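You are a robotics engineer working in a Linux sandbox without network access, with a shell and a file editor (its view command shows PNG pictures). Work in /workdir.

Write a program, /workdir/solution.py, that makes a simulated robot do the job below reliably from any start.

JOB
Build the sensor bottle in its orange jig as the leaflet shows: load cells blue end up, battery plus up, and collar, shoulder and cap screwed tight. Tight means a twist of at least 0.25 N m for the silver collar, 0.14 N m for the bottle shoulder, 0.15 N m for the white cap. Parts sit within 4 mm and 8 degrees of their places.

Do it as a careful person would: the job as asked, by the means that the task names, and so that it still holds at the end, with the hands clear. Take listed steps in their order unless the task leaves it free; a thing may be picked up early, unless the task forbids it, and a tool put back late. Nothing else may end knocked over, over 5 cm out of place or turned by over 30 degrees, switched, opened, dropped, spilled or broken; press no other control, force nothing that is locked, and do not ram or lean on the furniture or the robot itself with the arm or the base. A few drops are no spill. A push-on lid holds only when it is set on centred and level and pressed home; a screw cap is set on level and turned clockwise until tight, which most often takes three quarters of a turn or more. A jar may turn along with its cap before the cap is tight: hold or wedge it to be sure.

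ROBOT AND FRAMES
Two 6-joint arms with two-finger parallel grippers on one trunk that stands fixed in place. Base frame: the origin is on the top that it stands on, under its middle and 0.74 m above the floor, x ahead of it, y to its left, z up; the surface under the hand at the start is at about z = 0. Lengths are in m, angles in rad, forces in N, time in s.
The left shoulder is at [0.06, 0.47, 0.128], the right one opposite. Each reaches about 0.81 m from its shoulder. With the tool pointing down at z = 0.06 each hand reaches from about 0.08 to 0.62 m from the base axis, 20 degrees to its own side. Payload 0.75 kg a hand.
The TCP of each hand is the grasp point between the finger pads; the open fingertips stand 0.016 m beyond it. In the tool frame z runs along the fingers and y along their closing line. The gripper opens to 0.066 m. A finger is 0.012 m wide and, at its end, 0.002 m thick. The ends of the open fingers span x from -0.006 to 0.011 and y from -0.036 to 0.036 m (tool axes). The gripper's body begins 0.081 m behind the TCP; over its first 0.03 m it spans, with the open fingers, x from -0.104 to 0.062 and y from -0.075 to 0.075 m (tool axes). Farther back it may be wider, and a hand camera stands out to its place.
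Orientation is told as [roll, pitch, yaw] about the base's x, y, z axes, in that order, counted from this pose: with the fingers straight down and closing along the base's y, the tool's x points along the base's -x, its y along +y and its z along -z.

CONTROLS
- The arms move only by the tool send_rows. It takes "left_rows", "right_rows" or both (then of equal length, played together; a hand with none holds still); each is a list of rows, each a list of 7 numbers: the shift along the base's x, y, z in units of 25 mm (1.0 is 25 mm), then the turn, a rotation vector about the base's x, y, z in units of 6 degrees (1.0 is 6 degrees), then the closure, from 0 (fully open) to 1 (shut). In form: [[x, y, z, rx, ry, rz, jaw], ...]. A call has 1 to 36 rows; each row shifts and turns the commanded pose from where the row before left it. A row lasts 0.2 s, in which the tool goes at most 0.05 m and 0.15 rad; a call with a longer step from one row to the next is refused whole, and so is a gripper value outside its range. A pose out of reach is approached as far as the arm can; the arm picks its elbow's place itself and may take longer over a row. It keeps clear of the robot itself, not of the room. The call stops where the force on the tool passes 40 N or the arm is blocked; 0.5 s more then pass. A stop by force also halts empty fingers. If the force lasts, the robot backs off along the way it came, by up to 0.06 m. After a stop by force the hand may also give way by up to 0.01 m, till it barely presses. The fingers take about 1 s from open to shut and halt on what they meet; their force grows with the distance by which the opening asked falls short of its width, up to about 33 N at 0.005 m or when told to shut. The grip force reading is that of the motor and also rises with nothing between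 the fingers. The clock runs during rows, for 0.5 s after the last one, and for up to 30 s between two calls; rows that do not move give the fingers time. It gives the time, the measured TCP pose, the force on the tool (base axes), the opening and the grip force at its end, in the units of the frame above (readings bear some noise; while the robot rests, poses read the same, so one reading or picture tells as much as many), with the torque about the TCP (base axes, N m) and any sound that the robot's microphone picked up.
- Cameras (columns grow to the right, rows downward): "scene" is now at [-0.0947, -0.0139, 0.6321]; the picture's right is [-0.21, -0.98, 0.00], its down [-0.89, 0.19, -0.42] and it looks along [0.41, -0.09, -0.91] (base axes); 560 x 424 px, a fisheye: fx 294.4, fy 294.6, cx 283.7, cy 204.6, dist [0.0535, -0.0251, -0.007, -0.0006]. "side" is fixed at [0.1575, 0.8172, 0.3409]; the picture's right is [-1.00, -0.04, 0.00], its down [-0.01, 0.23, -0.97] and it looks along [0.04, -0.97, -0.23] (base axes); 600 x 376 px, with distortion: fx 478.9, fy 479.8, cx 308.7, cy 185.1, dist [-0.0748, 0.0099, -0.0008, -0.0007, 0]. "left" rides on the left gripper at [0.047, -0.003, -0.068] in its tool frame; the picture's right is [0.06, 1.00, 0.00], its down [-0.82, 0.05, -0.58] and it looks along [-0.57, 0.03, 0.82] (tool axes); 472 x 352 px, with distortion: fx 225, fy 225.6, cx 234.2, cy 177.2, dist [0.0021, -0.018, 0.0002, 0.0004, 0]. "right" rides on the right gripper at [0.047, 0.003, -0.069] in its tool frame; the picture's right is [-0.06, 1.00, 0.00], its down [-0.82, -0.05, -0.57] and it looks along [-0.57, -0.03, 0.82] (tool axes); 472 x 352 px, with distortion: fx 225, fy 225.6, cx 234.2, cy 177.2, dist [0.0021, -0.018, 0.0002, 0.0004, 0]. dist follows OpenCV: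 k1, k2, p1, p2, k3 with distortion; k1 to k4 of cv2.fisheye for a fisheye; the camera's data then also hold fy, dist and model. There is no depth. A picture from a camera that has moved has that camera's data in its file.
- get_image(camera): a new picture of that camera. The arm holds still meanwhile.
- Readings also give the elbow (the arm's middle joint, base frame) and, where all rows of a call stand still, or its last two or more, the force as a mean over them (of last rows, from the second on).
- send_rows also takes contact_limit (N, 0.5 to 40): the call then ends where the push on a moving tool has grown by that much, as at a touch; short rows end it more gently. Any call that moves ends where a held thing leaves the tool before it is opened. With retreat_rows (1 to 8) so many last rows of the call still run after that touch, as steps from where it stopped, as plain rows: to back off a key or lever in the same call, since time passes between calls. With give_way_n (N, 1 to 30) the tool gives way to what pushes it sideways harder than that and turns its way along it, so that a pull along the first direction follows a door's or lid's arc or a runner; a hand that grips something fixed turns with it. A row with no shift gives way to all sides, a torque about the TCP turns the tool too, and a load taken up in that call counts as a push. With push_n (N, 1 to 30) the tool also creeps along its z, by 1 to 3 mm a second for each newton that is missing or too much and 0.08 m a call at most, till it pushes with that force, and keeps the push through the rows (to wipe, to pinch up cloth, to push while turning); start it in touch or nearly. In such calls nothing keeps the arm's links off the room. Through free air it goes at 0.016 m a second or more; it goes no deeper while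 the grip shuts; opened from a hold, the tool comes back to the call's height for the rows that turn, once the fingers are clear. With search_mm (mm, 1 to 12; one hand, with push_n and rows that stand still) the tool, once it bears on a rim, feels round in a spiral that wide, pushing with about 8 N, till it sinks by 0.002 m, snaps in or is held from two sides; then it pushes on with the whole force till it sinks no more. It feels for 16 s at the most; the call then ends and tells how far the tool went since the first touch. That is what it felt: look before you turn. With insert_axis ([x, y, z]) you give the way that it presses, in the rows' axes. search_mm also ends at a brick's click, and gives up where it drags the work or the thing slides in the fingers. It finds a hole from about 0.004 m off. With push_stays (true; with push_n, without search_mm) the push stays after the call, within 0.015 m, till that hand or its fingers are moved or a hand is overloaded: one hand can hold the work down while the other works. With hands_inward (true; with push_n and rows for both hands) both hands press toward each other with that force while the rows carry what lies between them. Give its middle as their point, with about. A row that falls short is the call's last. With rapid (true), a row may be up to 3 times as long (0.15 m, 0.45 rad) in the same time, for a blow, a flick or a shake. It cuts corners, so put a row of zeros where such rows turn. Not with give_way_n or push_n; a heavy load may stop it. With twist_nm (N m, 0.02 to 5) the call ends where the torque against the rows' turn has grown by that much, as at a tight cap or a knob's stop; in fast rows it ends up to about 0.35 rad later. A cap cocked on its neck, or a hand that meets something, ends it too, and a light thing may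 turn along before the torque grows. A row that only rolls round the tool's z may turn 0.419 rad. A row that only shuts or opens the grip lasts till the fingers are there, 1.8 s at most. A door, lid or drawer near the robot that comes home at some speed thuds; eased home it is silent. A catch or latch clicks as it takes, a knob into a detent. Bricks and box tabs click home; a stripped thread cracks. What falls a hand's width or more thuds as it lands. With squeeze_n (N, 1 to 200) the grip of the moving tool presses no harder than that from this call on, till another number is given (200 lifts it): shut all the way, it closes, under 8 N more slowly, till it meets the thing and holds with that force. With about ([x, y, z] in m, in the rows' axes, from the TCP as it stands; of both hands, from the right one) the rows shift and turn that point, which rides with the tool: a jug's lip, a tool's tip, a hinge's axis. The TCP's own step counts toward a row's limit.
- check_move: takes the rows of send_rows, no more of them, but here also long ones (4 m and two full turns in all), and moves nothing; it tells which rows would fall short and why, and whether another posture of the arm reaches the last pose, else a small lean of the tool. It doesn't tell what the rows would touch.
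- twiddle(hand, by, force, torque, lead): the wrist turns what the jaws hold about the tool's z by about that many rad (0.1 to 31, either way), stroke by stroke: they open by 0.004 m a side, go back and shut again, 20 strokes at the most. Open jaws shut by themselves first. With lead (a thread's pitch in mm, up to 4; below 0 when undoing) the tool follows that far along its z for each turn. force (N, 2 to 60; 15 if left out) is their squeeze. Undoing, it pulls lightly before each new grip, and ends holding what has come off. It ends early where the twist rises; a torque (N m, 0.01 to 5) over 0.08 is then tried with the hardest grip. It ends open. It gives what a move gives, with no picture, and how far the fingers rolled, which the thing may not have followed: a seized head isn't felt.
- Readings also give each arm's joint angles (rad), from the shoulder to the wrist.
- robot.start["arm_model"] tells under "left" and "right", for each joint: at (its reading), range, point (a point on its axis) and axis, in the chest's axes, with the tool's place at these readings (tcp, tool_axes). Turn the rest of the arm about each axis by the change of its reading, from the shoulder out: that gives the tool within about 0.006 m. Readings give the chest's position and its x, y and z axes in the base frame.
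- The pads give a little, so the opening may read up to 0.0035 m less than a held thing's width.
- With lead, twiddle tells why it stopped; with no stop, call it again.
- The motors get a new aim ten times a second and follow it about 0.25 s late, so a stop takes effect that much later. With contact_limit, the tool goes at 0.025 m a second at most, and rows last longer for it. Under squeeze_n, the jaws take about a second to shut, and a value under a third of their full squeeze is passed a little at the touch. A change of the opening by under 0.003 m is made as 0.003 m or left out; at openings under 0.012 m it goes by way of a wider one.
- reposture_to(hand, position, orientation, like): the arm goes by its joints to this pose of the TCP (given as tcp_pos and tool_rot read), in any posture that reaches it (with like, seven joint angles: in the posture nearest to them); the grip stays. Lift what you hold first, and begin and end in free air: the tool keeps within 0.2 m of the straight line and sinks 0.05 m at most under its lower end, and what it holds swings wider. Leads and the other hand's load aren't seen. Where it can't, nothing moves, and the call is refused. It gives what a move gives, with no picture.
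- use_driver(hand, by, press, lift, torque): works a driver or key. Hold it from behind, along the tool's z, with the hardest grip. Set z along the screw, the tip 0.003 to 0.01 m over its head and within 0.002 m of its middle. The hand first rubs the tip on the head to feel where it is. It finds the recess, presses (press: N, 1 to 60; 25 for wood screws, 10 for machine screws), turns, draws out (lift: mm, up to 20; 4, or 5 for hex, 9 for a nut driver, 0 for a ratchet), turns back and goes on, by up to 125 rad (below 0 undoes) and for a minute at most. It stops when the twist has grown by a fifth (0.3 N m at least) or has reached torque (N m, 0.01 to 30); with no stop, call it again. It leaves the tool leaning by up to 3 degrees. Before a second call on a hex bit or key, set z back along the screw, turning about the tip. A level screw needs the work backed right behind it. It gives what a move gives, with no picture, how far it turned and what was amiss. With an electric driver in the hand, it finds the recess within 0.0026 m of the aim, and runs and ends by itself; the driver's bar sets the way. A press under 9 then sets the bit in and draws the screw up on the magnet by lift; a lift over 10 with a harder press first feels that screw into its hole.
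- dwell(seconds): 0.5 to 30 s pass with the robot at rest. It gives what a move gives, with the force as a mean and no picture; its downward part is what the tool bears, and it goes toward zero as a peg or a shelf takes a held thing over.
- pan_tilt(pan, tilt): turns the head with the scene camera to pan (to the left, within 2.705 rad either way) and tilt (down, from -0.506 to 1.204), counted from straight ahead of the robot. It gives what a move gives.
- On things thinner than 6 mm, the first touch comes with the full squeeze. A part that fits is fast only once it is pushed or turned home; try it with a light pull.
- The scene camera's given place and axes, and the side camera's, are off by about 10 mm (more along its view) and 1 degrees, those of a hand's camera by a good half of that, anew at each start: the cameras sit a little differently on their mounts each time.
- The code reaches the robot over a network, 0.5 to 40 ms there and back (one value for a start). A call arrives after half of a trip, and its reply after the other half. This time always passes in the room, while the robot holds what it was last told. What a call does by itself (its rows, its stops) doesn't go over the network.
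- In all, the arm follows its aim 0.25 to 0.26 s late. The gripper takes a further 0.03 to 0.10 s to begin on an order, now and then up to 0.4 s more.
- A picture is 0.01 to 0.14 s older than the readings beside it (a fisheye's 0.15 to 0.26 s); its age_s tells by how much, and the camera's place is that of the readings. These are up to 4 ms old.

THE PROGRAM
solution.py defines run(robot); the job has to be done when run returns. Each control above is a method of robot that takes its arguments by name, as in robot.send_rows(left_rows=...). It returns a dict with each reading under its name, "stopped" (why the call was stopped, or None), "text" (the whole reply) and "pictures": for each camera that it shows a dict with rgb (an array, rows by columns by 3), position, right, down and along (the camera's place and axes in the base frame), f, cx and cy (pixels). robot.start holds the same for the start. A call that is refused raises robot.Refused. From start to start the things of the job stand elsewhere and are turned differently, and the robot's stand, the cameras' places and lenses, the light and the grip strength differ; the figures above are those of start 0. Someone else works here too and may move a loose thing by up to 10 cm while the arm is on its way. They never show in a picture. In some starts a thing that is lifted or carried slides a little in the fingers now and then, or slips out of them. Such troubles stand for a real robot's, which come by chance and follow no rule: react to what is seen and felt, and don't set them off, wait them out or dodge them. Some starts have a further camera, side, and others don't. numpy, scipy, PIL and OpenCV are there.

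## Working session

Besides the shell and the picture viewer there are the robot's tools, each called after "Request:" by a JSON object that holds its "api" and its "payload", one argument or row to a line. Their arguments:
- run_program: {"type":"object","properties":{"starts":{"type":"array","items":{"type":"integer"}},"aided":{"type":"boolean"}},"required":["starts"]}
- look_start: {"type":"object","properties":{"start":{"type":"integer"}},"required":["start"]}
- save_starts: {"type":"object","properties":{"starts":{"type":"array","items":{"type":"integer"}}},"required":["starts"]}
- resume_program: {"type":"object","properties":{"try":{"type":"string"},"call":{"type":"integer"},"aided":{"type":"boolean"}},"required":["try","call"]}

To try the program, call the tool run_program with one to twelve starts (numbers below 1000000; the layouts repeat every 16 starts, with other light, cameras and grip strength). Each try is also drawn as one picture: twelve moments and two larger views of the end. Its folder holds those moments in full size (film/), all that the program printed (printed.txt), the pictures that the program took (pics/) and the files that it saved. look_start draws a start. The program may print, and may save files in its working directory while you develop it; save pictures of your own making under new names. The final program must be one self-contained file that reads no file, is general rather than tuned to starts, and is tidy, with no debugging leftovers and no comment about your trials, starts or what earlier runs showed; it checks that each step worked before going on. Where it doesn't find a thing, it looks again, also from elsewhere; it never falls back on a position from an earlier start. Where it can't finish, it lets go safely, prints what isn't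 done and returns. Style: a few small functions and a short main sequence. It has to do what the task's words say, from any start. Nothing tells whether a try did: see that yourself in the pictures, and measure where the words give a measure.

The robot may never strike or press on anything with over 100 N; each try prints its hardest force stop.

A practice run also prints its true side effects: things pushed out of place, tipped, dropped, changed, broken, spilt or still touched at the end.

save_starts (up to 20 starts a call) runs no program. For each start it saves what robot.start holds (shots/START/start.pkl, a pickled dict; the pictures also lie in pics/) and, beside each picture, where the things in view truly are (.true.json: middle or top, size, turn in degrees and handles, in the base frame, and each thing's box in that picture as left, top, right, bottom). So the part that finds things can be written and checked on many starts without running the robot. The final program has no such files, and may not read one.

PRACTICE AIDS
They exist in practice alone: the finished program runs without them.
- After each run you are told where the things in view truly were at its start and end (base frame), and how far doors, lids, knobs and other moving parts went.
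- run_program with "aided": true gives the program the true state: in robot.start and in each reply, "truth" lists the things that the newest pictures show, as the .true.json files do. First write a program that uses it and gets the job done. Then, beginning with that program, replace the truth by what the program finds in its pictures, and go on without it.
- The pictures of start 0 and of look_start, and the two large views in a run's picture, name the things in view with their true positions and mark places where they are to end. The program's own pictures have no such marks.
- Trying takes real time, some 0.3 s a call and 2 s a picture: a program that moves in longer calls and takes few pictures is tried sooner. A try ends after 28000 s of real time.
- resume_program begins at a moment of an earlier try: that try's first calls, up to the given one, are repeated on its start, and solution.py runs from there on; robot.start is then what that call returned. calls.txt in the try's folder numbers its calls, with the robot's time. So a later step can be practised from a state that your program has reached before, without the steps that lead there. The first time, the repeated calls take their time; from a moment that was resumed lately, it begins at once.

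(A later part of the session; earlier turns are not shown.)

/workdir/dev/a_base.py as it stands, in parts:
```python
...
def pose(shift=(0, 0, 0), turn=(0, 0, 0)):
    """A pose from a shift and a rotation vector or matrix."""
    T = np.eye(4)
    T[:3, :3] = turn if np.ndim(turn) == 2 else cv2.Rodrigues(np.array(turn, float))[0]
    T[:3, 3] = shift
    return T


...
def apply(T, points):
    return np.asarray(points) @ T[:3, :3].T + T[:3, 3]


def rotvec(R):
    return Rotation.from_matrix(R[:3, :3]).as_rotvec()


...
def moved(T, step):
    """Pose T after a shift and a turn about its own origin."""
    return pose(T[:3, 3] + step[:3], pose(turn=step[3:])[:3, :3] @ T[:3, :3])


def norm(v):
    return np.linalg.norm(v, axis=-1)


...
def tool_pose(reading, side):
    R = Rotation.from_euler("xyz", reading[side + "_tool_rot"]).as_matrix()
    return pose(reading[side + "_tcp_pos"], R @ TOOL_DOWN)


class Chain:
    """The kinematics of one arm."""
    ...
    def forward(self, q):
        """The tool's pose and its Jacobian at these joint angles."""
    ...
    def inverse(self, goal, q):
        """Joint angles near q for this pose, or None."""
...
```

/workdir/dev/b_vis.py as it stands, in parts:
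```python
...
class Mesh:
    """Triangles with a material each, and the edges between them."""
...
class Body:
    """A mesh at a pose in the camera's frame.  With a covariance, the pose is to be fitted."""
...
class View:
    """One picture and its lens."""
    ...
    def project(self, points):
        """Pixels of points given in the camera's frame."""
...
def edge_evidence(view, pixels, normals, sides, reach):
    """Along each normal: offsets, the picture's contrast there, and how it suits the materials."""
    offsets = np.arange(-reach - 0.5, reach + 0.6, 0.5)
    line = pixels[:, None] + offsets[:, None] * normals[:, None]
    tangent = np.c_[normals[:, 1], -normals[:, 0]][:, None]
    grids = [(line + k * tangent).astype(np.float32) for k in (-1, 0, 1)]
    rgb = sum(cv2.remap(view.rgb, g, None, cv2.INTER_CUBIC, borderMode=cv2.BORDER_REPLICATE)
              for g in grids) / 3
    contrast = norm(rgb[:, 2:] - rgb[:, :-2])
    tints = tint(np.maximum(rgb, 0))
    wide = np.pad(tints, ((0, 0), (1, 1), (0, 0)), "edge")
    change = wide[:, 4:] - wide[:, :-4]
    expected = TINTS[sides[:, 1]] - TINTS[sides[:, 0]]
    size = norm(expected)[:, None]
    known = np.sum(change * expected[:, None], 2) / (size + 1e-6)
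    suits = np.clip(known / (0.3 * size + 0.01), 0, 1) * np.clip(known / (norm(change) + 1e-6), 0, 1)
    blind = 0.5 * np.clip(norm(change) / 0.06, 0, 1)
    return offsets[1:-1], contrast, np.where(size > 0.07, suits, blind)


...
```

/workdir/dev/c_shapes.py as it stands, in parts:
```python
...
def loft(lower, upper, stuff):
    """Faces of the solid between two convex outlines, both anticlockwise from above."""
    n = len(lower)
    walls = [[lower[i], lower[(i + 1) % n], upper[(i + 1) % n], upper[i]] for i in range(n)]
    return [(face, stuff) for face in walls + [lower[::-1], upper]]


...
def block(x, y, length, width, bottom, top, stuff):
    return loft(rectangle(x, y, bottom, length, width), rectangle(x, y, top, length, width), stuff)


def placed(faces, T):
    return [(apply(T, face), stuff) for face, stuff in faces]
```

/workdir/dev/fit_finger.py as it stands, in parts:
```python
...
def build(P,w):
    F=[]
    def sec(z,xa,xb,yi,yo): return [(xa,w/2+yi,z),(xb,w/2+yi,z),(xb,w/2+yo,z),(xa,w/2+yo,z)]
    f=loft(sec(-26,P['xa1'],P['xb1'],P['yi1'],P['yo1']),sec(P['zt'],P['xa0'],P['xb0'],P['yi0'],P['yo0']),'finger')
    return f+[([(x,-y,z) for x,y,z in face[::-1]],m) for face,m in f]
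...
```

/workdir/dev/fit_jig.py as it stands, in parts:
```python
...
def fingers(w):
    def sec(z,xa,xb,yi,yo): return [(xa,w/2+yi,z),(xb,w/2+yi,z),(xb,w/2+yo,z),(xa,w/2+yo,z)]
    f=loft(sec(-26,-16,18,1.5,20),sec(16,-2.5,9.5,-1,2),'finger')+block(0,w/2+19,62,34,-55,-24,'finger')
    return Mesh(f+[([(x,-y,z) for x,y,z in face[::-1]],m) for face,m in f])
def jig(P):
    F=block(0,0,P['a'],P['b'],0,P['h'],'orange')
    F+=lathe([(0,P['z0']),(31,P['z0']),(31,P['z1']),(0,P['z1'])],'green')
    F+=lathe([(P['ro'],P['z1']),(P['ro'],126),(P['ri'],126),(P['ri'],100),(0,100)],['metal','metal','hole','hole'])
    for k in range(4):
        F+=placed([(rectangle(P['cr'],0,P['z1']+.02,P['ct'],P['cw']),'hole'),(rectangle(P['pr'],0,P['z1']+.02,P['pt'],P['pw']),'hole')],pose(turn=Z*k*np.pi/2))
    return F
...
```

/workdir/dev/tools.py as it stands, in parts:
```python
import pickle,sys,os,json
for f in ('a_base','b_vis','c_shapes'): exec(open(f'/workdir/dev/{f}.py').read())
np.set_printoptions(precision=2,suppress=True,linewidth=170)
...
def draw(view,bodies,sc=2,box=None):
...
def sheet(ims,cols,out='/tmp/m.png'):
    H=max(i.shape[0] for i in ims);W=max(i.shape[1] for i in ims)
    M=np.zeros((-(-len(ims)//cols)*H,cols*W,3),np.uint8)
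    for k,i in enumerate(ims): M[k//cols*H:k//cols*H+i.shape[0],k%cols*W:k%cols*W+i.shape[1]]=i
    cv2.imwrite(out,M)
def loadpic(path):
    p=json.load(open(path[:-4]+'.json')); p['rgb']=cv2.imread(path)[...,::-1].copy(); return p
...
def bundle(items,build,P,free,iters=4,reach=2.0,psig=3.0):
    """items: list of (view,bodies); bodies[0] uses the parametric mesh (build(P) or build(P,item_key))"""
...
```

View /tmp/m.png

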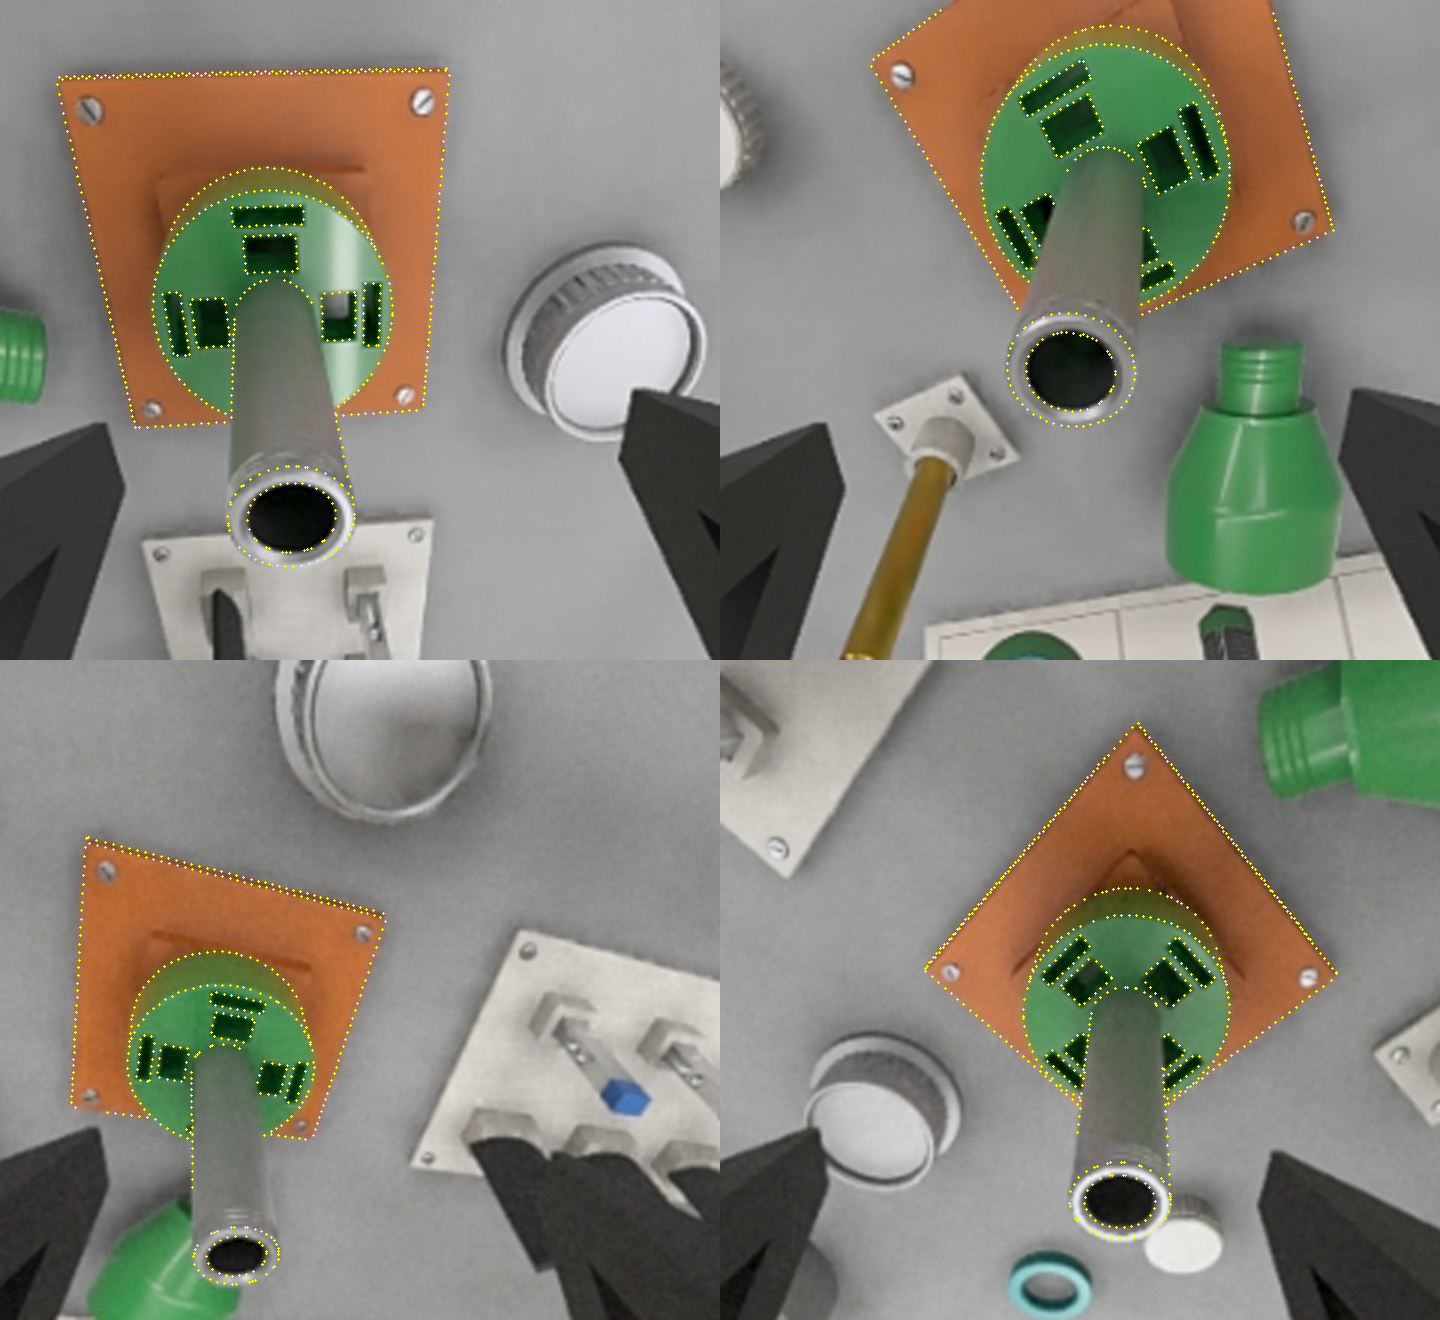

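```bash
cd /workdir; python3 - <<'E'
s=open('dev/b_vis.py').read()
s=s.replace("""    blind = 0.5 * np.clip(norm(change) / 0.06, 0, 1)
""","""    shading = np.abs(change[..., 0])
    blind = 0.5 * np.clip(shading / 0.06, 0, 1) * (shading / (norm(change) + 1e-6)) ** 4
""")
open('dev/b_vis.py','w').write(s)
E
python3 dev/fit_jig.py | tail -6; cat > dev/kin_an.py <<'E'
exec(open('/workdir/dev/tools.py').read())
from scipy.optimize import least_squares
start,D=pickle.load(open('runs/006_start0/data.pkl','rb'))
L=pickle.load(open('/tmp/poses.pkl','rb'))
S=pose([0.255,-0.02,0])
for h in ('right','left'):
    ch=Chain(start,h); data=[]
    for hh,r,Tc,Tb,info,m in L:
        if hh!=h: continue
        Tt=tool_pose(r,h); q0=np.array(r[h+'_joint angles'])[ch.used]; q=ch.inverse(Tt,q0)
        data.append((q,inv(Tt)@Tc,S@inv(Tb),Tt,q0,r))
    print(h,'ik-read',np.mean([d[0]-d[4] for d in data],0)*1000,np.std([d[0]-d[4] for d in data],0)*1000)
    mount=data[0][1]
    def feats(q):
        T,J=ch.forward(q)
        J2=ch.forward(q)[1]
        c=apply(T,[0,0,-0.1]); Jc=J[:3]+np.cross(J[3:].T,c-T[:3,3]).T
        return Jc[2]
    def model(x,q,mode):
        g=feats(q)
        dq=x[:6].copy()
        if mode>=1: dq[1:5]+=x[12:16]*g[1:5]
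        if mode>=2: dq+=x[22:28]*(q-qm)
        T=ch.forward(q+dq)[0]
        if mode>=3: T=moved(T,np.r_[x[16:19],0,0,0]); T=pose(ch.shoulder,x[19:22])@pose(-ch.shoulder)@T
        return T@moved(mount,x[6:12])
    qm=np.mean([d[0] for d in data],0)
    for mode in range(4):
        def res(x,raw=False):
            E=[]
            for q,_,Tc,_,_,_ in data:
                A=model(x,q,mode); p=pose([0,0,0.15]); E.append(gap(A@p,Tc@p))
            E=np.array(E)*np.r_[[1000]*3,[1/DEG]*3]
            if raw: return E
            return np.r_[(E*[1,1,1,3,3,3]).ravel(),x[:6]/0.05,x[6:9]/0.005,x[9:12]/0.01,x[12:16]/0.3,x[16:19]/0.005,x[19:22]/0.01,x[22:28]/0.03]
        x=least_squares(res,np.zeros(28)).x
        print(mode,'rms',res(x,1).std(0),'off',x[:6]/DEG,'mount',x[6:9]*1000,x[9:12]/DEG,'\n    sag',x[12:16],'base',x[16:19]*1000,x[19:22]/DEG,'gain',x[22:]*100)
    E=res(x,1)
    for i,d in enumerate(data):
        e=gap(d[3],d[2]@inv(moved(mount,x[6:12])))
        print(d[0],'raw',e[:3]*1000,e[3:]/DEG,'res',E[i], np.sign(d[0]-data[i-1][0]).astype(int))
E
python3 dev/kin_an.py
```

```text
rms 0.250 a=100.72 b=100.71 h=5.01 z0=17.11 z1=41.81 ro=10.50 ri=7.36 cr=16.73 ct=8.67 cw=12.79 pr=25.49 pt=4.19 pw=16.85
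rms 0.239 a=100.69 b=100.68 h=5.00 z0=17.15 z1=41.82 ro=10.50 ri=7.33 cr=16.70 ct=8.71 cw=12.78 pr=25.46 pt=4.21 pw=16.83
rms 0.238 a=100.67 b=100.66 h=5.00 z0=17.16 z1=41.82 ro=10.49 ri=7.33 cr=16.69 ct=8.72 cw=12.78 pr=25.46 pt=4.21 pw=16.84
sd a=0.09 b=0.09 h=0.13 z0=0.14 z1=0.08 ro=0.03 ri=0.03 cr=0.05 ct=0.11 cw=0.10 pr=0.04 pt=0.07 pw=0.15
[0.92 0.84 0.9  0.9  0.9  0.93 0.93 0.87 0.85 0.89 0.82 0.88 0.88 0.92 0.9  0.96 0.88 0.86 0.9  0.88 0.96 0.91 0.97 0.86 0.93 0.86 0.86 0.89 0.95 0.89 0.86 0.91 0.93
 0.93 0.9  0.84 0.93 0.91 0.9  0.88 0.86 0.87 0.91 0.91]
right ik-read [-0.06  0.64 -1.46 -0.15  0.72 -0.14] [0.72 1.02 1.69 0.98 1.37 0.85]
0 rms [0.49 0.6  0.46 0.14 0.12 0.07] off [-0.36  0.76 -0.81 -0.84  2.21 -0.18] mount [-2.55 -4.    3.18] [-0.37 -0.05  0.03] 
    sag [0. 0. 0. 0.] base [0. 0. 0.] [0. 0. 0.] gain [0. 0. 0. 0. 0. 0.]
1 rms [0.4  0.49 0.27 0.18 0.11 0.06] off [-0.35  0.78 -2.51 -0.86  2.28 -0.17] mount [-2.41 -4.01  3.32] [-0.38 -0.03  0.03] 
    sag [-0.   -0.09  0.05  0.02] base [0. 0. 0.] [0. 0. 0.] gain [0. 0. 0. 0. 0. 0.]
2 rms [0.45 0.31 0.23 0.13 0.12 0.06] off [-0.37  0.05 -0.8  -0.86  2.21 -0.18] mount [-2.08 -3.9   2.58] [-0.37 -0.03  0.03] 
    sag [-0.03  0.01  0.03  0.02] base [ 0.  0. -0.] [ 0.  0. -0.] gain [-0.72 -0.19  0.96  0.05  0.93 -0.03]
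3 rms [0.24 0.24 0.2  0.07 0.08 0.05] off [ 0.26 -0.31 -0.33 -0.9   2.36  0.41] mount [-2.09 -3.15  2.97] [-0.23 -0.05  0.05] 
    sag [-0.03  0.02  0.03 -0.01] base [ 5.27 -0.88 -1.07] [-0.04  0.11  0.01] gain [-0.08 -0.32  0.62  0.12  0.54  0.01]
[ 1.11  0.36  1.33  0.15  1.39 -0.53] raw [ 3.11 -5.48 -2.67] [-2.47  0.3   0.31] res [-0.4  -0.    0.11 -0.13 -0.05  0.01] [-1  1 -1  1 -1 -1]
[ 0.8  -0.02  1.71  0.32  1.24 -0.79] raw [ 1.87 -4.87 -3.25] [-1.99  1.17  0.87] res [ 0.   -0.37 -0.02  0.03  0.06  0.14] [-1 -1  1  1 -1 -1]
[ 1.24  0.61  0.89 -0.14  1.74  1.64] raw [ 4.15 -6.06 -1.3 ] [-2.33 -0.18 -0.61] res [ 0.02 -0.08 -0.1  -0.04 -0.07 -0.05] [ 1  1 -1 -1  1  1]
[1.13 0.48 1.12 0.04 1.56 0.25] raw [ 3.54 -5.98 -2.47] [-2.32  0.1  -0.01] res [-0.22 -0.12 -0.2   0.05 -0.1   0.01] [-1 -1  1  1 -1 -1]
[ 1.43 -0.09  1.89 -0.4   0.99  0.83] raw [ 7.67 -4.87 -2.06] [-1.93 -0.54 -0.78] res [ 0.28  0.02 -0.21 -0.    0.11 -0.04] [ 1 -1  1 -1 -1  1]
[ 1.29  0.27  1.39 -0.12  1.39  1.39] raw [ 5.06 -5.66 -1.78] [-2.28 -0.16 -0.33] res [-0.26  0.02  0.18 -0.01  0.05  0.02] [-1  1 -1  1  1  1]
[ 1.11  0.47  1.07  0.06  1.61 -1.5 ] raw [ 3.5  -5.54 -2.2 ] [-2.47  0.21 -0.08] res [-0.2   0.2  -0.1  -0.1  -0.05 -0.04] [-1  1 -1  1  1 -1]
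[ 1.4  -0.07  1.86 -0.26  1.    0.7 ] raw [ 6.31 -5.43 -2.47] [-1.99 -0.5  -0.52] res [-0.32 -0.31  0.16  0.09 -0.02 -0.04] [ 1 -1  1 -1 -1  1]
[ 1.54  0.06  1.74 -0.44  1.17  1.4 ] raw [ 8.07 -5.45 -0.75] [-1.64 -0.87 -0.8 ] res [ 0.35 -0.32 -0.04  0.16  0.11  0.05] [ 1  1 -1 -1  1  1]
[1.21 0.29 1.36 0.   1.47 0.98] raw [ 4.49 -5.32 -2.22] [-2.43 -0.01  0.  ] res [-0.03  0.52 -0.38 -0.07 -0.04  0.09] [-1  1 -1  1  1 -1]
[ 1.43 -0.03  1.7  -0.26  1.27  1.  ] raw [ 6.86 -5.57 -1.2 ] [-2.05 -0.47 -0.66] res [ 0.11  0.02  0.02  0.03  0.08 -0.02] [ 1 -1  1 -1 -1  1]
[ 1.05  0.53  0.91  0.09  1.77 -1.52] raw [ 3.17 -5.7  -1.87] [-2.4   0.39 -0.12] res [-0.19  0.28 -0.09 -0.02  0.02 -0.09] [-1  1 -1  1  1 -1]
[ 1.    0.6   0.88  0.14  1.72 -1.82] raw [ 2.98 -5.97 -1.83] [-2.32  0.32  0.11] res [ 0.15 -0.12  0.38  0.03 -0.17 -0.  ] [-1  1 -1  1 -1 -1]
[ 1.12  0.42  1.14 -0.01  1.48 -1.01] raw [ 4.37 -5.39 -3.12] [-2.35  0.29 -0.12] res [ 0.34  0.14 -0.36 -0.03  0.05  0.06] [ 1 -1  1 -1 -1  1]
[ 0.82  0.36  1.39  0.47  1.31 -1.21] raw [ 1.23 -4.3  -3.65] [-1.86  1.08  1.1 ] res [ 0.25 -0.04  0.31  0.07 -0.03  0.03] [-1 -1  1  1 -1 -1]
[ 1.29  0.51  0.95 -0.18  1.74  1.29] raw [ 4.78 -6.09 -0.73] [-2.28 -0.28 -0.73] res [ 0.23 -0.11  0.24 -0.05 -0.04 -0.03] [ 1  1 -1 -1  1  1]
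[ 1.01  0.52  1.03  0.18  1.67 -1.15] raw [ 2.76 -5.78 -2.15] [-2.32  0.43  0.21] res [-0.2   0.08 -0.03  0.05 -0.09 -0.07] [-1  1  1  1 -1 -1]
[ 1.32  0.8   0.49 -0.1   2.03  1.69] raw [ 3.5  -6.69 -0.43] [-2.3  -0.24 -0.6 ] res [-0.38  0.12  0.05 -0.06  0.02  0.07] [ 1  1 -1 -1  1  1]
[ 0.91  0.22  1.49  0.22  1.34 -1.15] raw [ 2.83 -5.59 -2.96] [-2.13  1.06  0.56] res [ 0.23 -0.51  0.18  0.07  0.2   0.05] [-1 -1  1  1 -1 -1]
[ 1.44 -0.01  1.86 -0.39  0.94  0.7 ] raw [ 7.33 -4.46 -2.3 ] [-1.94 -0.72 -0.7 ] res [ 0.12  0.3   0.07  0.01 -0.04 -0.03] [ 1 -1  1 -1 -1  1]
[ 1.24  0.49  1.04 -0.06  1.61  1.36] raw [ 4.46 -5.99 -1.93] [-2.37 -0.17 -0.33] res [ 0.02 -0.1   0.07 -0.05 -0.09  0.  ] [-1  1 -1  1  1  1]
[ 1.25  0.21  1.4  -0.13  1.41  0.84] raw [ 5.48 -5.31 -2.14] [-2.32 -0.04 -0.37] res [ 0.32  0.36 -0.27 -0.05  0.05  0.05] [ 1 -1  1 -1 -1 -1]
left ik-read [-0.23  0.35 -0.84  0.11  0.61 -0.12] [0.7  1.89 3.5  0.8  1.97 0.92]
0 rms [0.43 0.46 0.45 0.1  0.11 0.1 ] off [-0.53  0.16  0.16  0.35  0.52 -1.77] mount [10.3   2.19 -4.73] [0.01 0.49 0.04] 
    sag [0. 0. 0. 0.] base [0. 0. 0.] [0. 0. 0.] gain [0. 0. 0. 0. 0. 0.]
1 rms [0.44 0.45 0.43 0.09 0.11 0.1 ] off [-0.53 -0.1  -0.05  0.35  0.53 -1.77] mount [10.31  2.2  -4.58] [0.01 0.5  0.04] 
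    sag [-0.01 -0.01  0.01 -0.  ] base [0. 0. 0.] [0. 0. 0.] gain [0. 0. 0. 0. 0. 0.]
2 rms [0.38 0.28 0.36 0.09 0.11 0.12] off [-0.54 -0.59 -0.02  0.35  0.88 -1.77] mount [10.05  2.2  -2.7 ] [0.02 0.5  0.04] 
    sag [-0.03  0.01 -0.   -0.07] base [-0.  0.  0.] [ 0. -0. -0.] gain [ 0.78  0.94  1.41  0.1   1.05 -0.05]
3 rms [0.32 0.2  0.32 0.07 0.08 0.11] off [-0.12 -0.61 -0.09  0.42  0.92 -1.38] mount [ 9.98  1.78 -2.9 ] [-0.04  0.51  0.03] 
    sag [-0.03  0.01  0.01 -0.06] base [ 3.92  1.15 -0.74] [-0.12 -0.15  0.  ] gain [ 0.8   0.86  1.28 -0.15  0.96 -0.06]
[ 1.09  0.11  1.66  0.1   0.96 -0.4 ] raw [ 2.55  4.09 -0.95] [ 0.63  0.11 -1.18] res [ 0.27 -0.1   0.46 -0.04 -0.03 -0.08] [ 1 -1  1 -1 -1  1]
[ 1.36  0.    1.8  -0.19  0.95  0.55] raw [ 1.57  5.21 -2.19] [ 0.89 -0.16 -0.89] res [-0.64  0.19 -0.4  -0.12 -0.12  0.11] [ 1 -1  1 -1 -1  1]
[ 0.9   0.07  1.66  0.44  1.18 -1.05] raw [2.11 3.98 0.49] [ 0.01  0.16 -1.41] res [ 0.09  0.02  0.49 -0.04 -0.01 -0.18] [-1  1 -1  1  1 -1]
[ 1.35 -0.08  1.94 -0.29  0.85  0.4 ] raw [ 2.06  5.78 -2.54] [ 1.02 -0.23 -0.78] res [-0.35  0.36 -0.53 -0.06 -0.1   0.09] [ 1 -1  1 -1 -1  1]
[ 1.3   0.33  1.25 -0.12  1.4   0.14] raw [ 2.71  3.8  -1.09] [ 0.87  0.41 -1.22] res [ 0.44  0.06 -0.2  -0.06  0.05 -0.03] [-1  1 -1  1  1 -1]
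[ 1.04  0.42  1.1   0.08  1.52 -1.16] raw [ 3.38  3.42 -0.83] [ 0.53  0.77 -1.4 ] res [ 0.49  0.03 -0.48  0.02  0.21 -0.15] [-1  1 -1  1  1 -1]
[ 1.24  0.63  0.79 -0.06  1.7   0.93] raw [ 2.59  3.08 -0.68] [ 0.78  0.63 -1.38] res [ 0.07 -0.03  0.1  -0.01  0.04 -0.04] [ 1  1 -1 -1  1  1]
[ 1.13  0.61  0.81  0.1   1.73 -1.39] raw [ 2.43  2.79 -0.5 ] [ 0.56  0.52 -1.26] res [-0.24 -0.38 -0.23  0.06 -0.1   0.1 ] [-1 -1  1  1  1 -1]
[ 1.36  0.79  0.53 -0.15  1.99  1.56] raw [2.12 2.71 0.11] [ 0.95  0.78 -1.22] res [-0.01 -0.35  0.66  0.04 -0.01  0.09] [ 1  1 -1 -1  1  1]
[ 1.16  0.48  1.13  0.05  1.42 -0.3 ] raw [ 2.35  3.4  -0.84] [ 0.63  0.47 -1.29] res [-0.26  0.12  0.27 -0.03 -0.03 -0.03] [-1 -1  1  1 -1 -1]
[ 0.98  0.08  1.71  0.31  0.97 -0.65] raw [ 2.21  3.75 -0.5 ] [ 0.39  0.12 -1.32] res [-0.   -0.25  0.43  0.01  0.02 -0.17] [-1 -1  1  1 -1 -1]
[ 1.3   0.53  1.02 -0.14  1.63  1.61] raw [ 2.39  3.37 -0.62] [ 0.89  0.77 -1.19] res [ 0.    0.08  0.07 -0.04  0.11  0.05] [ 1  1 -1 -1  1  1]
[ 1.14  0.93  0.22  0.15  2.03 -0.77] raw [ 2.05  3.95 -0.72] [ 0.48  0.45 -1.31] res [-0.78  0.19 -0.26  0.05 -0.05  0.23] [-1  1 -1  1  1 -1]
[ 1.11  0.59  0.91  0.11  1.68 -1.29] raw [ 2.5   2.94 -0.54] [ 0.46  0.52 -1.3 ] res [-0.19 -0.26 -0.2  -0.   -0.13  0.03] [-1 -1  1 -1 -1 -1]
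[ 1.02  0.31  1.21  0.2   1.53 -0.87] raw [2.65 3.61 0.45] [ 0.23  0.49 -1.51] res [ 0.11 -0.12  0.2  -0.09  0.04 -0.16] [-1 -1  1  1 -1  1]
[ 1.13  0.31  1.26  0.04  1.48 -1.06] raw [ 2.46  3.88 -0.27] [ 0.63  0.51 -1.16] res [ 0.27  0.16 -0.15  0.03 -0.02  0.08] [ 1 -1  1 -1 -1 -1]
[ 1.29  0.12  1.59 -0.22  1.08  0.29] raw [ 2.5   4.39 -1.57] [ 1.11  0.16 -1.04] res [ 0.07 -0.01 -0.19  0.06  0.04 -0.06] [ 1 -1  1 -1 -1  1]
[ 1.23  0.31  1.26 -0.07  1.4   0.48] raw [ 2.33  3.72 -0.96] [ 0.81  0.45 -1.18] res [ 0.07  0.03 -0.3  -0.02  0.04  0.04] [-1  1 -1  1  1  1]
[ 1.09  0.74  0.57  0.05  1.9  -1.32] raw [ 2.79  3.41 -0.35] [ 0.42  0.66 -1.33] res [-0.04  0.06 -0.13 -0.06 -0.07  0.01] [-1  1 -1  1  1 -1]
[ 1.11  0.75  0.63  0.06  1.84 -1.04] raw [ 2.71  3.33 -0.28] [ 0.57  0.61 -1.18] res [-0.06  0.19  0.18  0.08 -0.11  0.16] [ 1  1  1  1 -1  1]
[ 1.22  0.83  0.38 -0.08  1.97  0.36] raw [ 2.88  2.95 -0.41] [ 0.91  0.73 -1.55] res [ 0.34 -0.25  0.11  0.18  0.06 -0.2 ] [ 1  1 -1 -1  1  1]
[ 1.06  0.28  1.35  0.11  1.38 -1.17] raw [ 2.87  4.1  -0.27] [ 0.43  0.59 -1.19] res [ 0.5   0.29  0.09 -0.06  0.11  0.04] [-1 -1  1  1 -1 -1]
```

```bash
cd /workdir; cat > dev/d_calib.py <<'E'


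# ---------------------------------------------------------------- where a hand truly is

class Calibration:
    """Learns one arm's errors from the camera poses that pictures of fixed things give.

    The errors: joint zeros (6), joint gains (6), sag under gravity (6), the arm's footing (6)
    and the camera's mount (6).
    """

    SPREAD = np.r_[[0.04] * 6, [0.008] * 6, [0.03] * 6, 0.015, 0.015, 0.003, 0.003, 0.003, 0.02,
                   [0.001] * 3, [0.008] * 3]

    def __init__(self, chain, mount):
        self.chain, self.told_mount = chain, mount
        self.errors, self.cov, self.sightings = np.zeros(30), np.diag(self.SPREAD ** 2), []

    @property
    def mount(self):
        return moved(self.told_mount, self.errors[24:])

    def tool(self, q, slopes=False):
        """The tool's true pose; with slopes, the camera's and how it depends on the errors."""
        zeros, gains, sags, footing, _ = self.errors.reshape(5, 6)
        T, J = self.chain.forward(q)
        lever = J[2] - 0.1 * np.cross(J[3:].T, T[:3, 2])[:, 2] - [0, 0.4, 0.25, 0, 0, 0]
        swing = q - [1.0, 0.3, 1.2, 0, 1.5, 0]
        base = moved(pose(self.chain.shoulder), footing) @ pose(-self.chain.shoulder)
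        T, J = self.chain.forward(q + zeros + gains * swing + sags * lever)
        T = base @ T
        if not slopes:
            return T
        camera = T @ self.mount
        J = np.r_[J[:3] + np.cross(J[3:].T, camera[:3, 3] - T[:3, 3]).T, J[3:]]
        return camera, np.c_[J, J * swing, J * lever, lever_arm(camera[:3, 3] - self.chain.shoulder),
                             both(T[:3, :3])]

    def joints(self, goal, q):
        """The joint readings near q at which the tool truly has this pose, or None."""
        for _ in range(3):
            q = self.chain.inverse(goal @ inv(self.tool(q)) @ self.chain.forward(q)[0], q)
            if q is None:
                return None
        return q

    def doubt(self, q):
        """The camera's pose and its covariance."""
        camera, H = self.tool(q, slopes=True)
        return camera, H @ self.cov @ H.T + wobble(camera)

    def learn(self, q, camera, cov):
        self.sightings = self.sightings[:14] + self.sightings[14:][-25:]
        self.sightings.append((q, camera, np.linalg.inv(cov + wobble(camera))))
        for _ in range(2):
            lhs, rhs = np.diag(self.SPREAD ** -2), -self.errors / self.SPREAD ** 2
            for q, camera, weight in self.sightings:
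                expected, H = self.tool(q, slopes=True)
                miss = gap(expected, camera)
                weight = weight / max(1.0, miss @ weight @ miss / 40) if len(self.sightings) > 4 else weight
                lhs, rhs = lhs + H.T @ weight @ H, rhs + H.T @ weight @ miss
            self.cov = np.linalg.inv(lhs)
            self.errors = self.errors + self.cov @ rhs


def both(R):
    """Turns a shift and a rotation vector together."""
    return np.kron(np.eye(2), R)


def lever_arm(offset):
    """Carries a shift and turn over to a point at this offset."""
    A = np.eye(6)
    A[:3, 3:] = np.cross(np.eye(3), offset).T
    return A


def spread(shift, turn, axes=np.eye(3)):
    """A pose's covariance from its likely errors in mm and degrees along the given axes."""
    sigma = np.r_[np.ones(3) * shift * MM, np.ones(3) * turn * DEG]
    return both(axes) @ np.diag(sigma ** 2) @ both(axes).T


def wobble(camera):
    """What no calibration explains: play in the joints and noise in the readings."""
    A = lever_arm(-0.1 * camera[:3, 2])
    return A @ spread(0.35, 0.12) @ A.T
E
sed -i "s/('a_base','b_vis','c_shapes')/('a_base','b_vis','c_shapes','d_calib')/" dev/tools.py
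cat > dev/fit_rest.py <<'E'
exec(open('/workdir/dev/fit_jig.py').read().split("if __name__")[0])
import glob
S=pose([0.255,-0.02,0])
JP=dict(a=100.3,b=100.3,h=5,z0=17.5,z1=42,ro=10.5,ri=7.4,cr=16.65,ct=8.8,cw=12.8,pr=25.4,pt=4.3,pw=16.9)
jm=Mesh(jig(JP))
def cam_cov(body,Tc):
    A=lever_arm(-body.T[:3,3]); C=A@np.linalg.inv(body.info+np.linalg.inv(spread(30,15)))@A.T
    return both(Tc[:3,:3])@C@both(Tc[:3,:3]).T
L=pickle.load(open('/tmp/poses.pkl','rb'))
CAL={}
for h,off in (('right',[-2.6,-3.7,4.5]),('left',[10,1.6,-2.5])):
    ch=Chain(start,h); cal=None
    for hh,r,Tc,Tb,info,m in L:
        if hh!=h: continue
        Tt=tool_pose(r,h); q=ch.inverse(Tt,np.array(r[h+'_joint angles'])[ch.used])
        if cal is None: told=inv(Tt)@Tc; cal=Calibration(ch,moved(told,np.r_[np.array(off)*MM,0,0,0])); cal.nominal=told
        b=Body(None,Tb); b.info=info; C=S@inv(Tb)
        p=pose([0,0,.15]); e=gap(cal.doubt(q)[0]@p,C@p)
        if __name__=='__main__': print(h,e[:3]*1000,e[3:]/DEG)
        cal.learn(q,C,cam_cov(b,C)*4)
    CAL[h]=cal
    if __name__=='__main__': print(cal.errors.reshape(5,6)*1000)
def calibrated(path):
    h='left' if 'left' in path else 'right'; cal=CAL[h]
    v=View(loadpic(path)); Tt=v.T@inv(cal.nominal)
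    yaw=rotvec(Tt[:3,:3]@TOOL_DOWN)[2]; sg=1 if h=='right' else -1
    az=abs(np.arctan2(Tt[1,3]-cal.chain.shoulder[1],Tt[0,3]-0.06))
    q=cal.chain.inverse(Tt,np.array([az,0.2,1.3,0,1.5,az-sg*yaw]))
    v.T=cal.doubt(q)[0]; v.mount=cal.mount
    return v
if __name__=='__main__':
    V={}
    for f in sorted(glob.glob('runs/00[46]_start0/pics/*t.png')):
        if '000_' in f: continue
        V[f[5:8]+'/'+f.split('/')[-1][:3]]=calibrated(f)
    pickle.dump({k:v.__dict__ for k,v in V.items()},open('/tmp/views.pkl','wb'))
    print(list(V))
E
python3 dev/fit_rest.py
```

```text
right [ 1.8  -8.41 -3.11] [-2.44  0.53  0.28]
right [ 1.59 -1.05  1.06] [0.13 0.21 0.25]
right [ 0.89  1.18 -0.15] [ 0.02 -0.4  -0.12]
right [-0.09 -0.08 -0.18] [ 0.13 -0.08  0.04]
right [ 0.5  -0.25 -0.32] [ 0.15  0.13 -0.05]
right [-0.21  0.36  0.2 ] [-0.02  0.1   0.07]
right [0.24 0.28 0.09] [-0.04  0.04 -0.08]
right [-0.3  -0.49  0.2 ] [ 0.19 -0.03 -0.02]
right [ 0.26 -0.35 -0.07] [0.19 0.05 0.05]
right [ 0.17  0.65 -0.41] [-0.1   0.01  0.13]
right [ 0.15 -0.24  0.18] [ 0.03  0.06 -0.03]
right [ 0.13 -0.02  0.29] [ 0.05  0.11 -0.06]
right [ 0.56 -0.38  0.67] [ 0.12 -0.09  0.05]
right [ 0.59  0.19 -0.4 ] [0.03 0.09 0.06]
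right [ 0.74 -0.13  0.32] [0.18 0.08 0.01]
right [ 0.32 -0.21  0.36] [-0.09 -0.02 -0.02]
right [-0.06  0.05 -0.04] [ 0.06 -0.03 -0.07]
right [-0.42 -0.24  0.41] [-0.08  0.06  0.1 ]
right [ 0.36 -0.56  0.13] [0.1  0.26 0.04]
right [-0.01  0.12  0.13] [ 0.09 -0.03 -0.02]
right [ 0.19 -0.09 -0.02] [-0.04 -0.05  0.04]
right [ 0.39  0.37 -0.31] [-0.04  0.07  0.06]
[[  2.99  -0.77 -12.34 -15.79  41.3    7.91]
 [  1.23   1.67   5.53   1.42   3.11   0.57]
 [  0.   -11.83   0.76   3.69  -1.09   0.  ]
 [  4.82  -0.43   0.57  -0.15   1.09   0.68]
 [  0.55   0.39   0.07  -4.18  -0.95  -0.81]]
left [ 1.71  5.12 -2.21] [ 1.14  0.13 -1.16]
left [-3.05  0.37 -1.6 ] [ 0.06  0.3  -0.1 ]
left [-0.43  0.    0.39] [ 0.3   0.05 -0.16]
left [-0.41  0.72 -0.36] [-0.1  -0.19  0.03]
left [ 0.71 -0.84 -1.06] [0.25 0.   0.06]
left [ 1.01 -0.73 -1.23] [0.39 0.16 0.01]
left [-0.1  -0.33 -0.09] [ 0.23 -0.02  0.06]
left [-0.73 -0.82 -0.45] [ 0.26 -0.27  0.22]
left [-0.49 -0.1   0.73] [ 0.1  -0.11  0.15]
left [-0.25 -0.28 -0.16] [ 0.03 -0.09 -0.  ]
left [-0.03  0.08  0.53] [-0.05  0.01 -0.16]
left [-0.01  0.04 -0.08] [-0.03  0.05  0.03]
left [-0.94  0.58 -0.77] [ 0.19 -0.11  0.27]
left [-0.09 -0.59 -0.48] [ 0.07 -0.14  0.04]
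left [0.14 0.27 0.39] [-0.11  0.02 -0.14]
left [ 0.1   0.39 -0.05] [ 0.01 -0.04  0.1 ]
left [-0.19  0.35 -0.05] [-0.05 -0.02 -0.06]
left [ 0.09  0.22 -0.2 ] [-0.04 -0.02  0.06]
left [ 0.02 -0.15 -0.33] [ 0.02 -0.02  0.05]
left [ 0.08 -0.16 -0.15] [ 0.16 -0.08  0.18]
left [ 0.38 -0.42 -0.04] [ 0.24  0.05 -0.16]
left [0.42 0.48 0.18] [-0.09  0.11  0.04]
[[ -1.79   1.08  -0.37   8.21  11.89 -23.82]
 [  2.74   5.06   7.29   2.37   3.84  -0.84]
 [  0.    -3.83   3.2    4.17  -7.6    0.  ]
 [  4.02   2.21   1.38   0.84  -1.5    0.4 ]
 [  0.12   0.05  -0.5   -0.99   9.88   0.79]]
['004/004', '004/007', '004/009', '004/011', '004/015', '004/017', '004/019', '004/023', '004/025', '004/030', '004/033', '004/037', '004/040', '004/044', '004/047', '004/051', '004/054', '004/057', '004/059', '004/064', '004/067', '004/069', '004/071', '004/074', '004/079', '004/084', '006/005', '006/007', '006/009', '006/012', '006/014', '006/016', '006/019', '006/021', '006/023', '006/026', '006/028', '006/030', '006/037', '006/040', '006/044', '006/049', '006/051', '006/054', '006/056', '006/058', '006/061', '006/064', '006/066', '006/069', '006/071', '006/073', '006/076', '006/078', '006/080', '006/082', '006/085', '006/087', '006/090', '006/092', '006/095', '006/097', '006/099', '006/103', '006/105', '006/108', '006/110', '006/112', '006/114', '006/117', '006/119', '006/122', '006/124', '006/126', '006/129', '006/131', '006/133', '006/136', '006/138', '006/140', '006/142', '006/145', '006/147', '006/149', '006/151', '006/155', '006/157', '006/159', '006/161', '006/164', '006/166', '006/168', '006/170', '006/173', '006/175', '006/177', '006/179']
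```

```bash
cd /workdir; cat > dev/fit_parts.py <<'E'
exec(open('/workdir/dev/fit_jig.py').read().split("if __name__")[0])
V={}
for k,d in pickle.load(open('/tmp/views.pkl','rb')).items():
    v=View.__new__(View); v.__dict__=d; V[k]=v
fm=fingers(66); S=pose([0.255,-0.02,0])
jm=Mesh(jig(dict(a=100.3,b=100.3,h=5,z0=17.5,z1=42,ro=10.5,ri=7.4,cr=16.65,ct=8.8,cw=12.8,pr=25.4,pt=4.3,pw=16.9)))
def pad(P):
    a=np.radians(np.linspace(-P['ang'],P['ang'],13)); F=[]
    def pt(r,t,z): return (r*np.cos(t)-25.4,r*np.sin(t),z)
    z0,z1=P['pz0'],90
    for t0,t1 in zip(a,a[1:]):
        lo=[pt(P['pri'],t0,z0),pt(P['pro'],t0,z0),pt(P['pro'],t1,z0),pt(P['pri'],t1,z0)]
        up=[(x,y,z1) for x,y,z in lo]
        f=loft(lo,up,'black'); F+=[f[1],f[3],f[4],f[5]]+([f[0]] if t0==a[0] else [])+([f[2]] if t1==a[-1] else [])
    return F+block(P['sx'],0,P['st'],P['sw'],0,90.05,'white')
def cell(P): return block(0,0,P['bt'],P['bw'],0,P['cz'],'metal')+block(0,0,P['tt'],P['tw'],P['cz'],64,'blue')
def rack(P):
    F=block(P['rx'],P['ry'],P['rl'],P['rw'],0,P['rh'],'white')
    for k in range(4):
        y=132.5+55*k
        F+=block(-30,y,P['s1l'],P['s1w'],P['rh'],P['sh'],'white')+block(P['px'],y,P['s2l'],P['s2w'],P['rh'],P['sh'],'white')
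        F+=placed(cell(P),pose([-30,y,6]))
        F+=placed(pad(P),pose([P['px']+P['pdx'],y,6],Y*P['tilt']*DEG)@pose(turn=Z*np.pi))
    return F
def run(build,P,T,keys,free=None,sig=(0.7,0.3),occl=(),reach=6,show=None,sc=3,half=(90,75),at=(0,0,0)):
    items=[]; mesh=Mesh(build(P))
    for k in keys:
        v=V[k]; b=Body(mesh,inv(v.T)@T,spread(*sig))
        B=[b,Body(fm,inv(v.mount))]+[Body(m,inv(v.T)@t) for m,t in occl]
        items.append((v,B))
    free=free or list(P)
    import io,contextlib
    with contextlib.redirect_stdout(io.StringIO()):
        if reach>3: bundle(items,build,P,free,iters=3,reach=reach)
        bundle(items,build,P,free,iters=3,reach=3)
        bundle(items,build,P,free,iters=2,reach=1.5)
    bundle(items,build,P,free,iters=1,reach=1.5)
    print(np.array([i[1][0].match for i in items]))
    out=[]
    for i in (show or range(len(items))):
        v,B=items[i]; c=v.project(apply(B[0].T,np.array(at)*MM)).astype(int)
        out.append(draw(v,B,sc,(max(0,c[0]-half[0]),max(0,c[1]-half[1]),min(472,c[0]+half[0]),min(352,c[1]+half[1]))))
    return out
if __name__=='__main__':
    P=dict(rx=-3,ry=215,rl=100,rw=220,rh=5,s1l=16,s1w=20,s2l=14,s2w=24,sh=18,px=26,pdx=0,tilt=-3,ang=40,pz0=12,pri=27,pro=31,sx=0,st=3.5,sw=16,bt=8,bw=12,cz=54,tt=8,tw=12)
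    keys=[k for k in V if k>='006/155']+['004/064','004/067','004/069','004/071','004/074','004/079','004/084']
    sheet(run(rack,P,S,keys,reach=8,show=[0,13,16,17],sc=3,half=(160,110),at=(0,215,40)),2)
E
time python3 dev/fit_parts.py
```

```text
rms 0.311 rx=0.34 ry=214.93 rl=115.81 rw=230.41 rh=4.58 s1l=16.40 s1w=20.23 s2l=13.76 s2w=30.20 sh=20.25 px=30.57 pdx=-2.74 tilt=-3.09 ang=40.05 pz0=15.32 pri=26.15 pro=30.44 sx=-0.83 st=2.31 sw=15.67 bt=6.51 bw=12.09 cz=54.44 tt=7.75 tw=11.75
sd rx=0.05 ry=0.05 rl=0.07 rw=0.10 rh=0.07 s1l=0.11 s1w=0.11 s2l=0.13 s2w=0.15 sh=0.12 px=0.08 pdx=0.18 tilt=0.05 ang=0.22 pz0=0.10 pri=0.15 pro=0.15 sx=0.17 st=0.06 sw=0.12 bt=0.09 bw=0.08 cz=0.11 tt=0.06 tw=0.07
[0.85 0.87 0.95 0.97 0.88 0.84 0.85 0.98 0.97 0.97 0.85 0.96 0.97 0.95 0.95 0.96 0.71 0.98 0.93]
real	0m16.188s
user	0m27.832s
sys	0m1.970s
```

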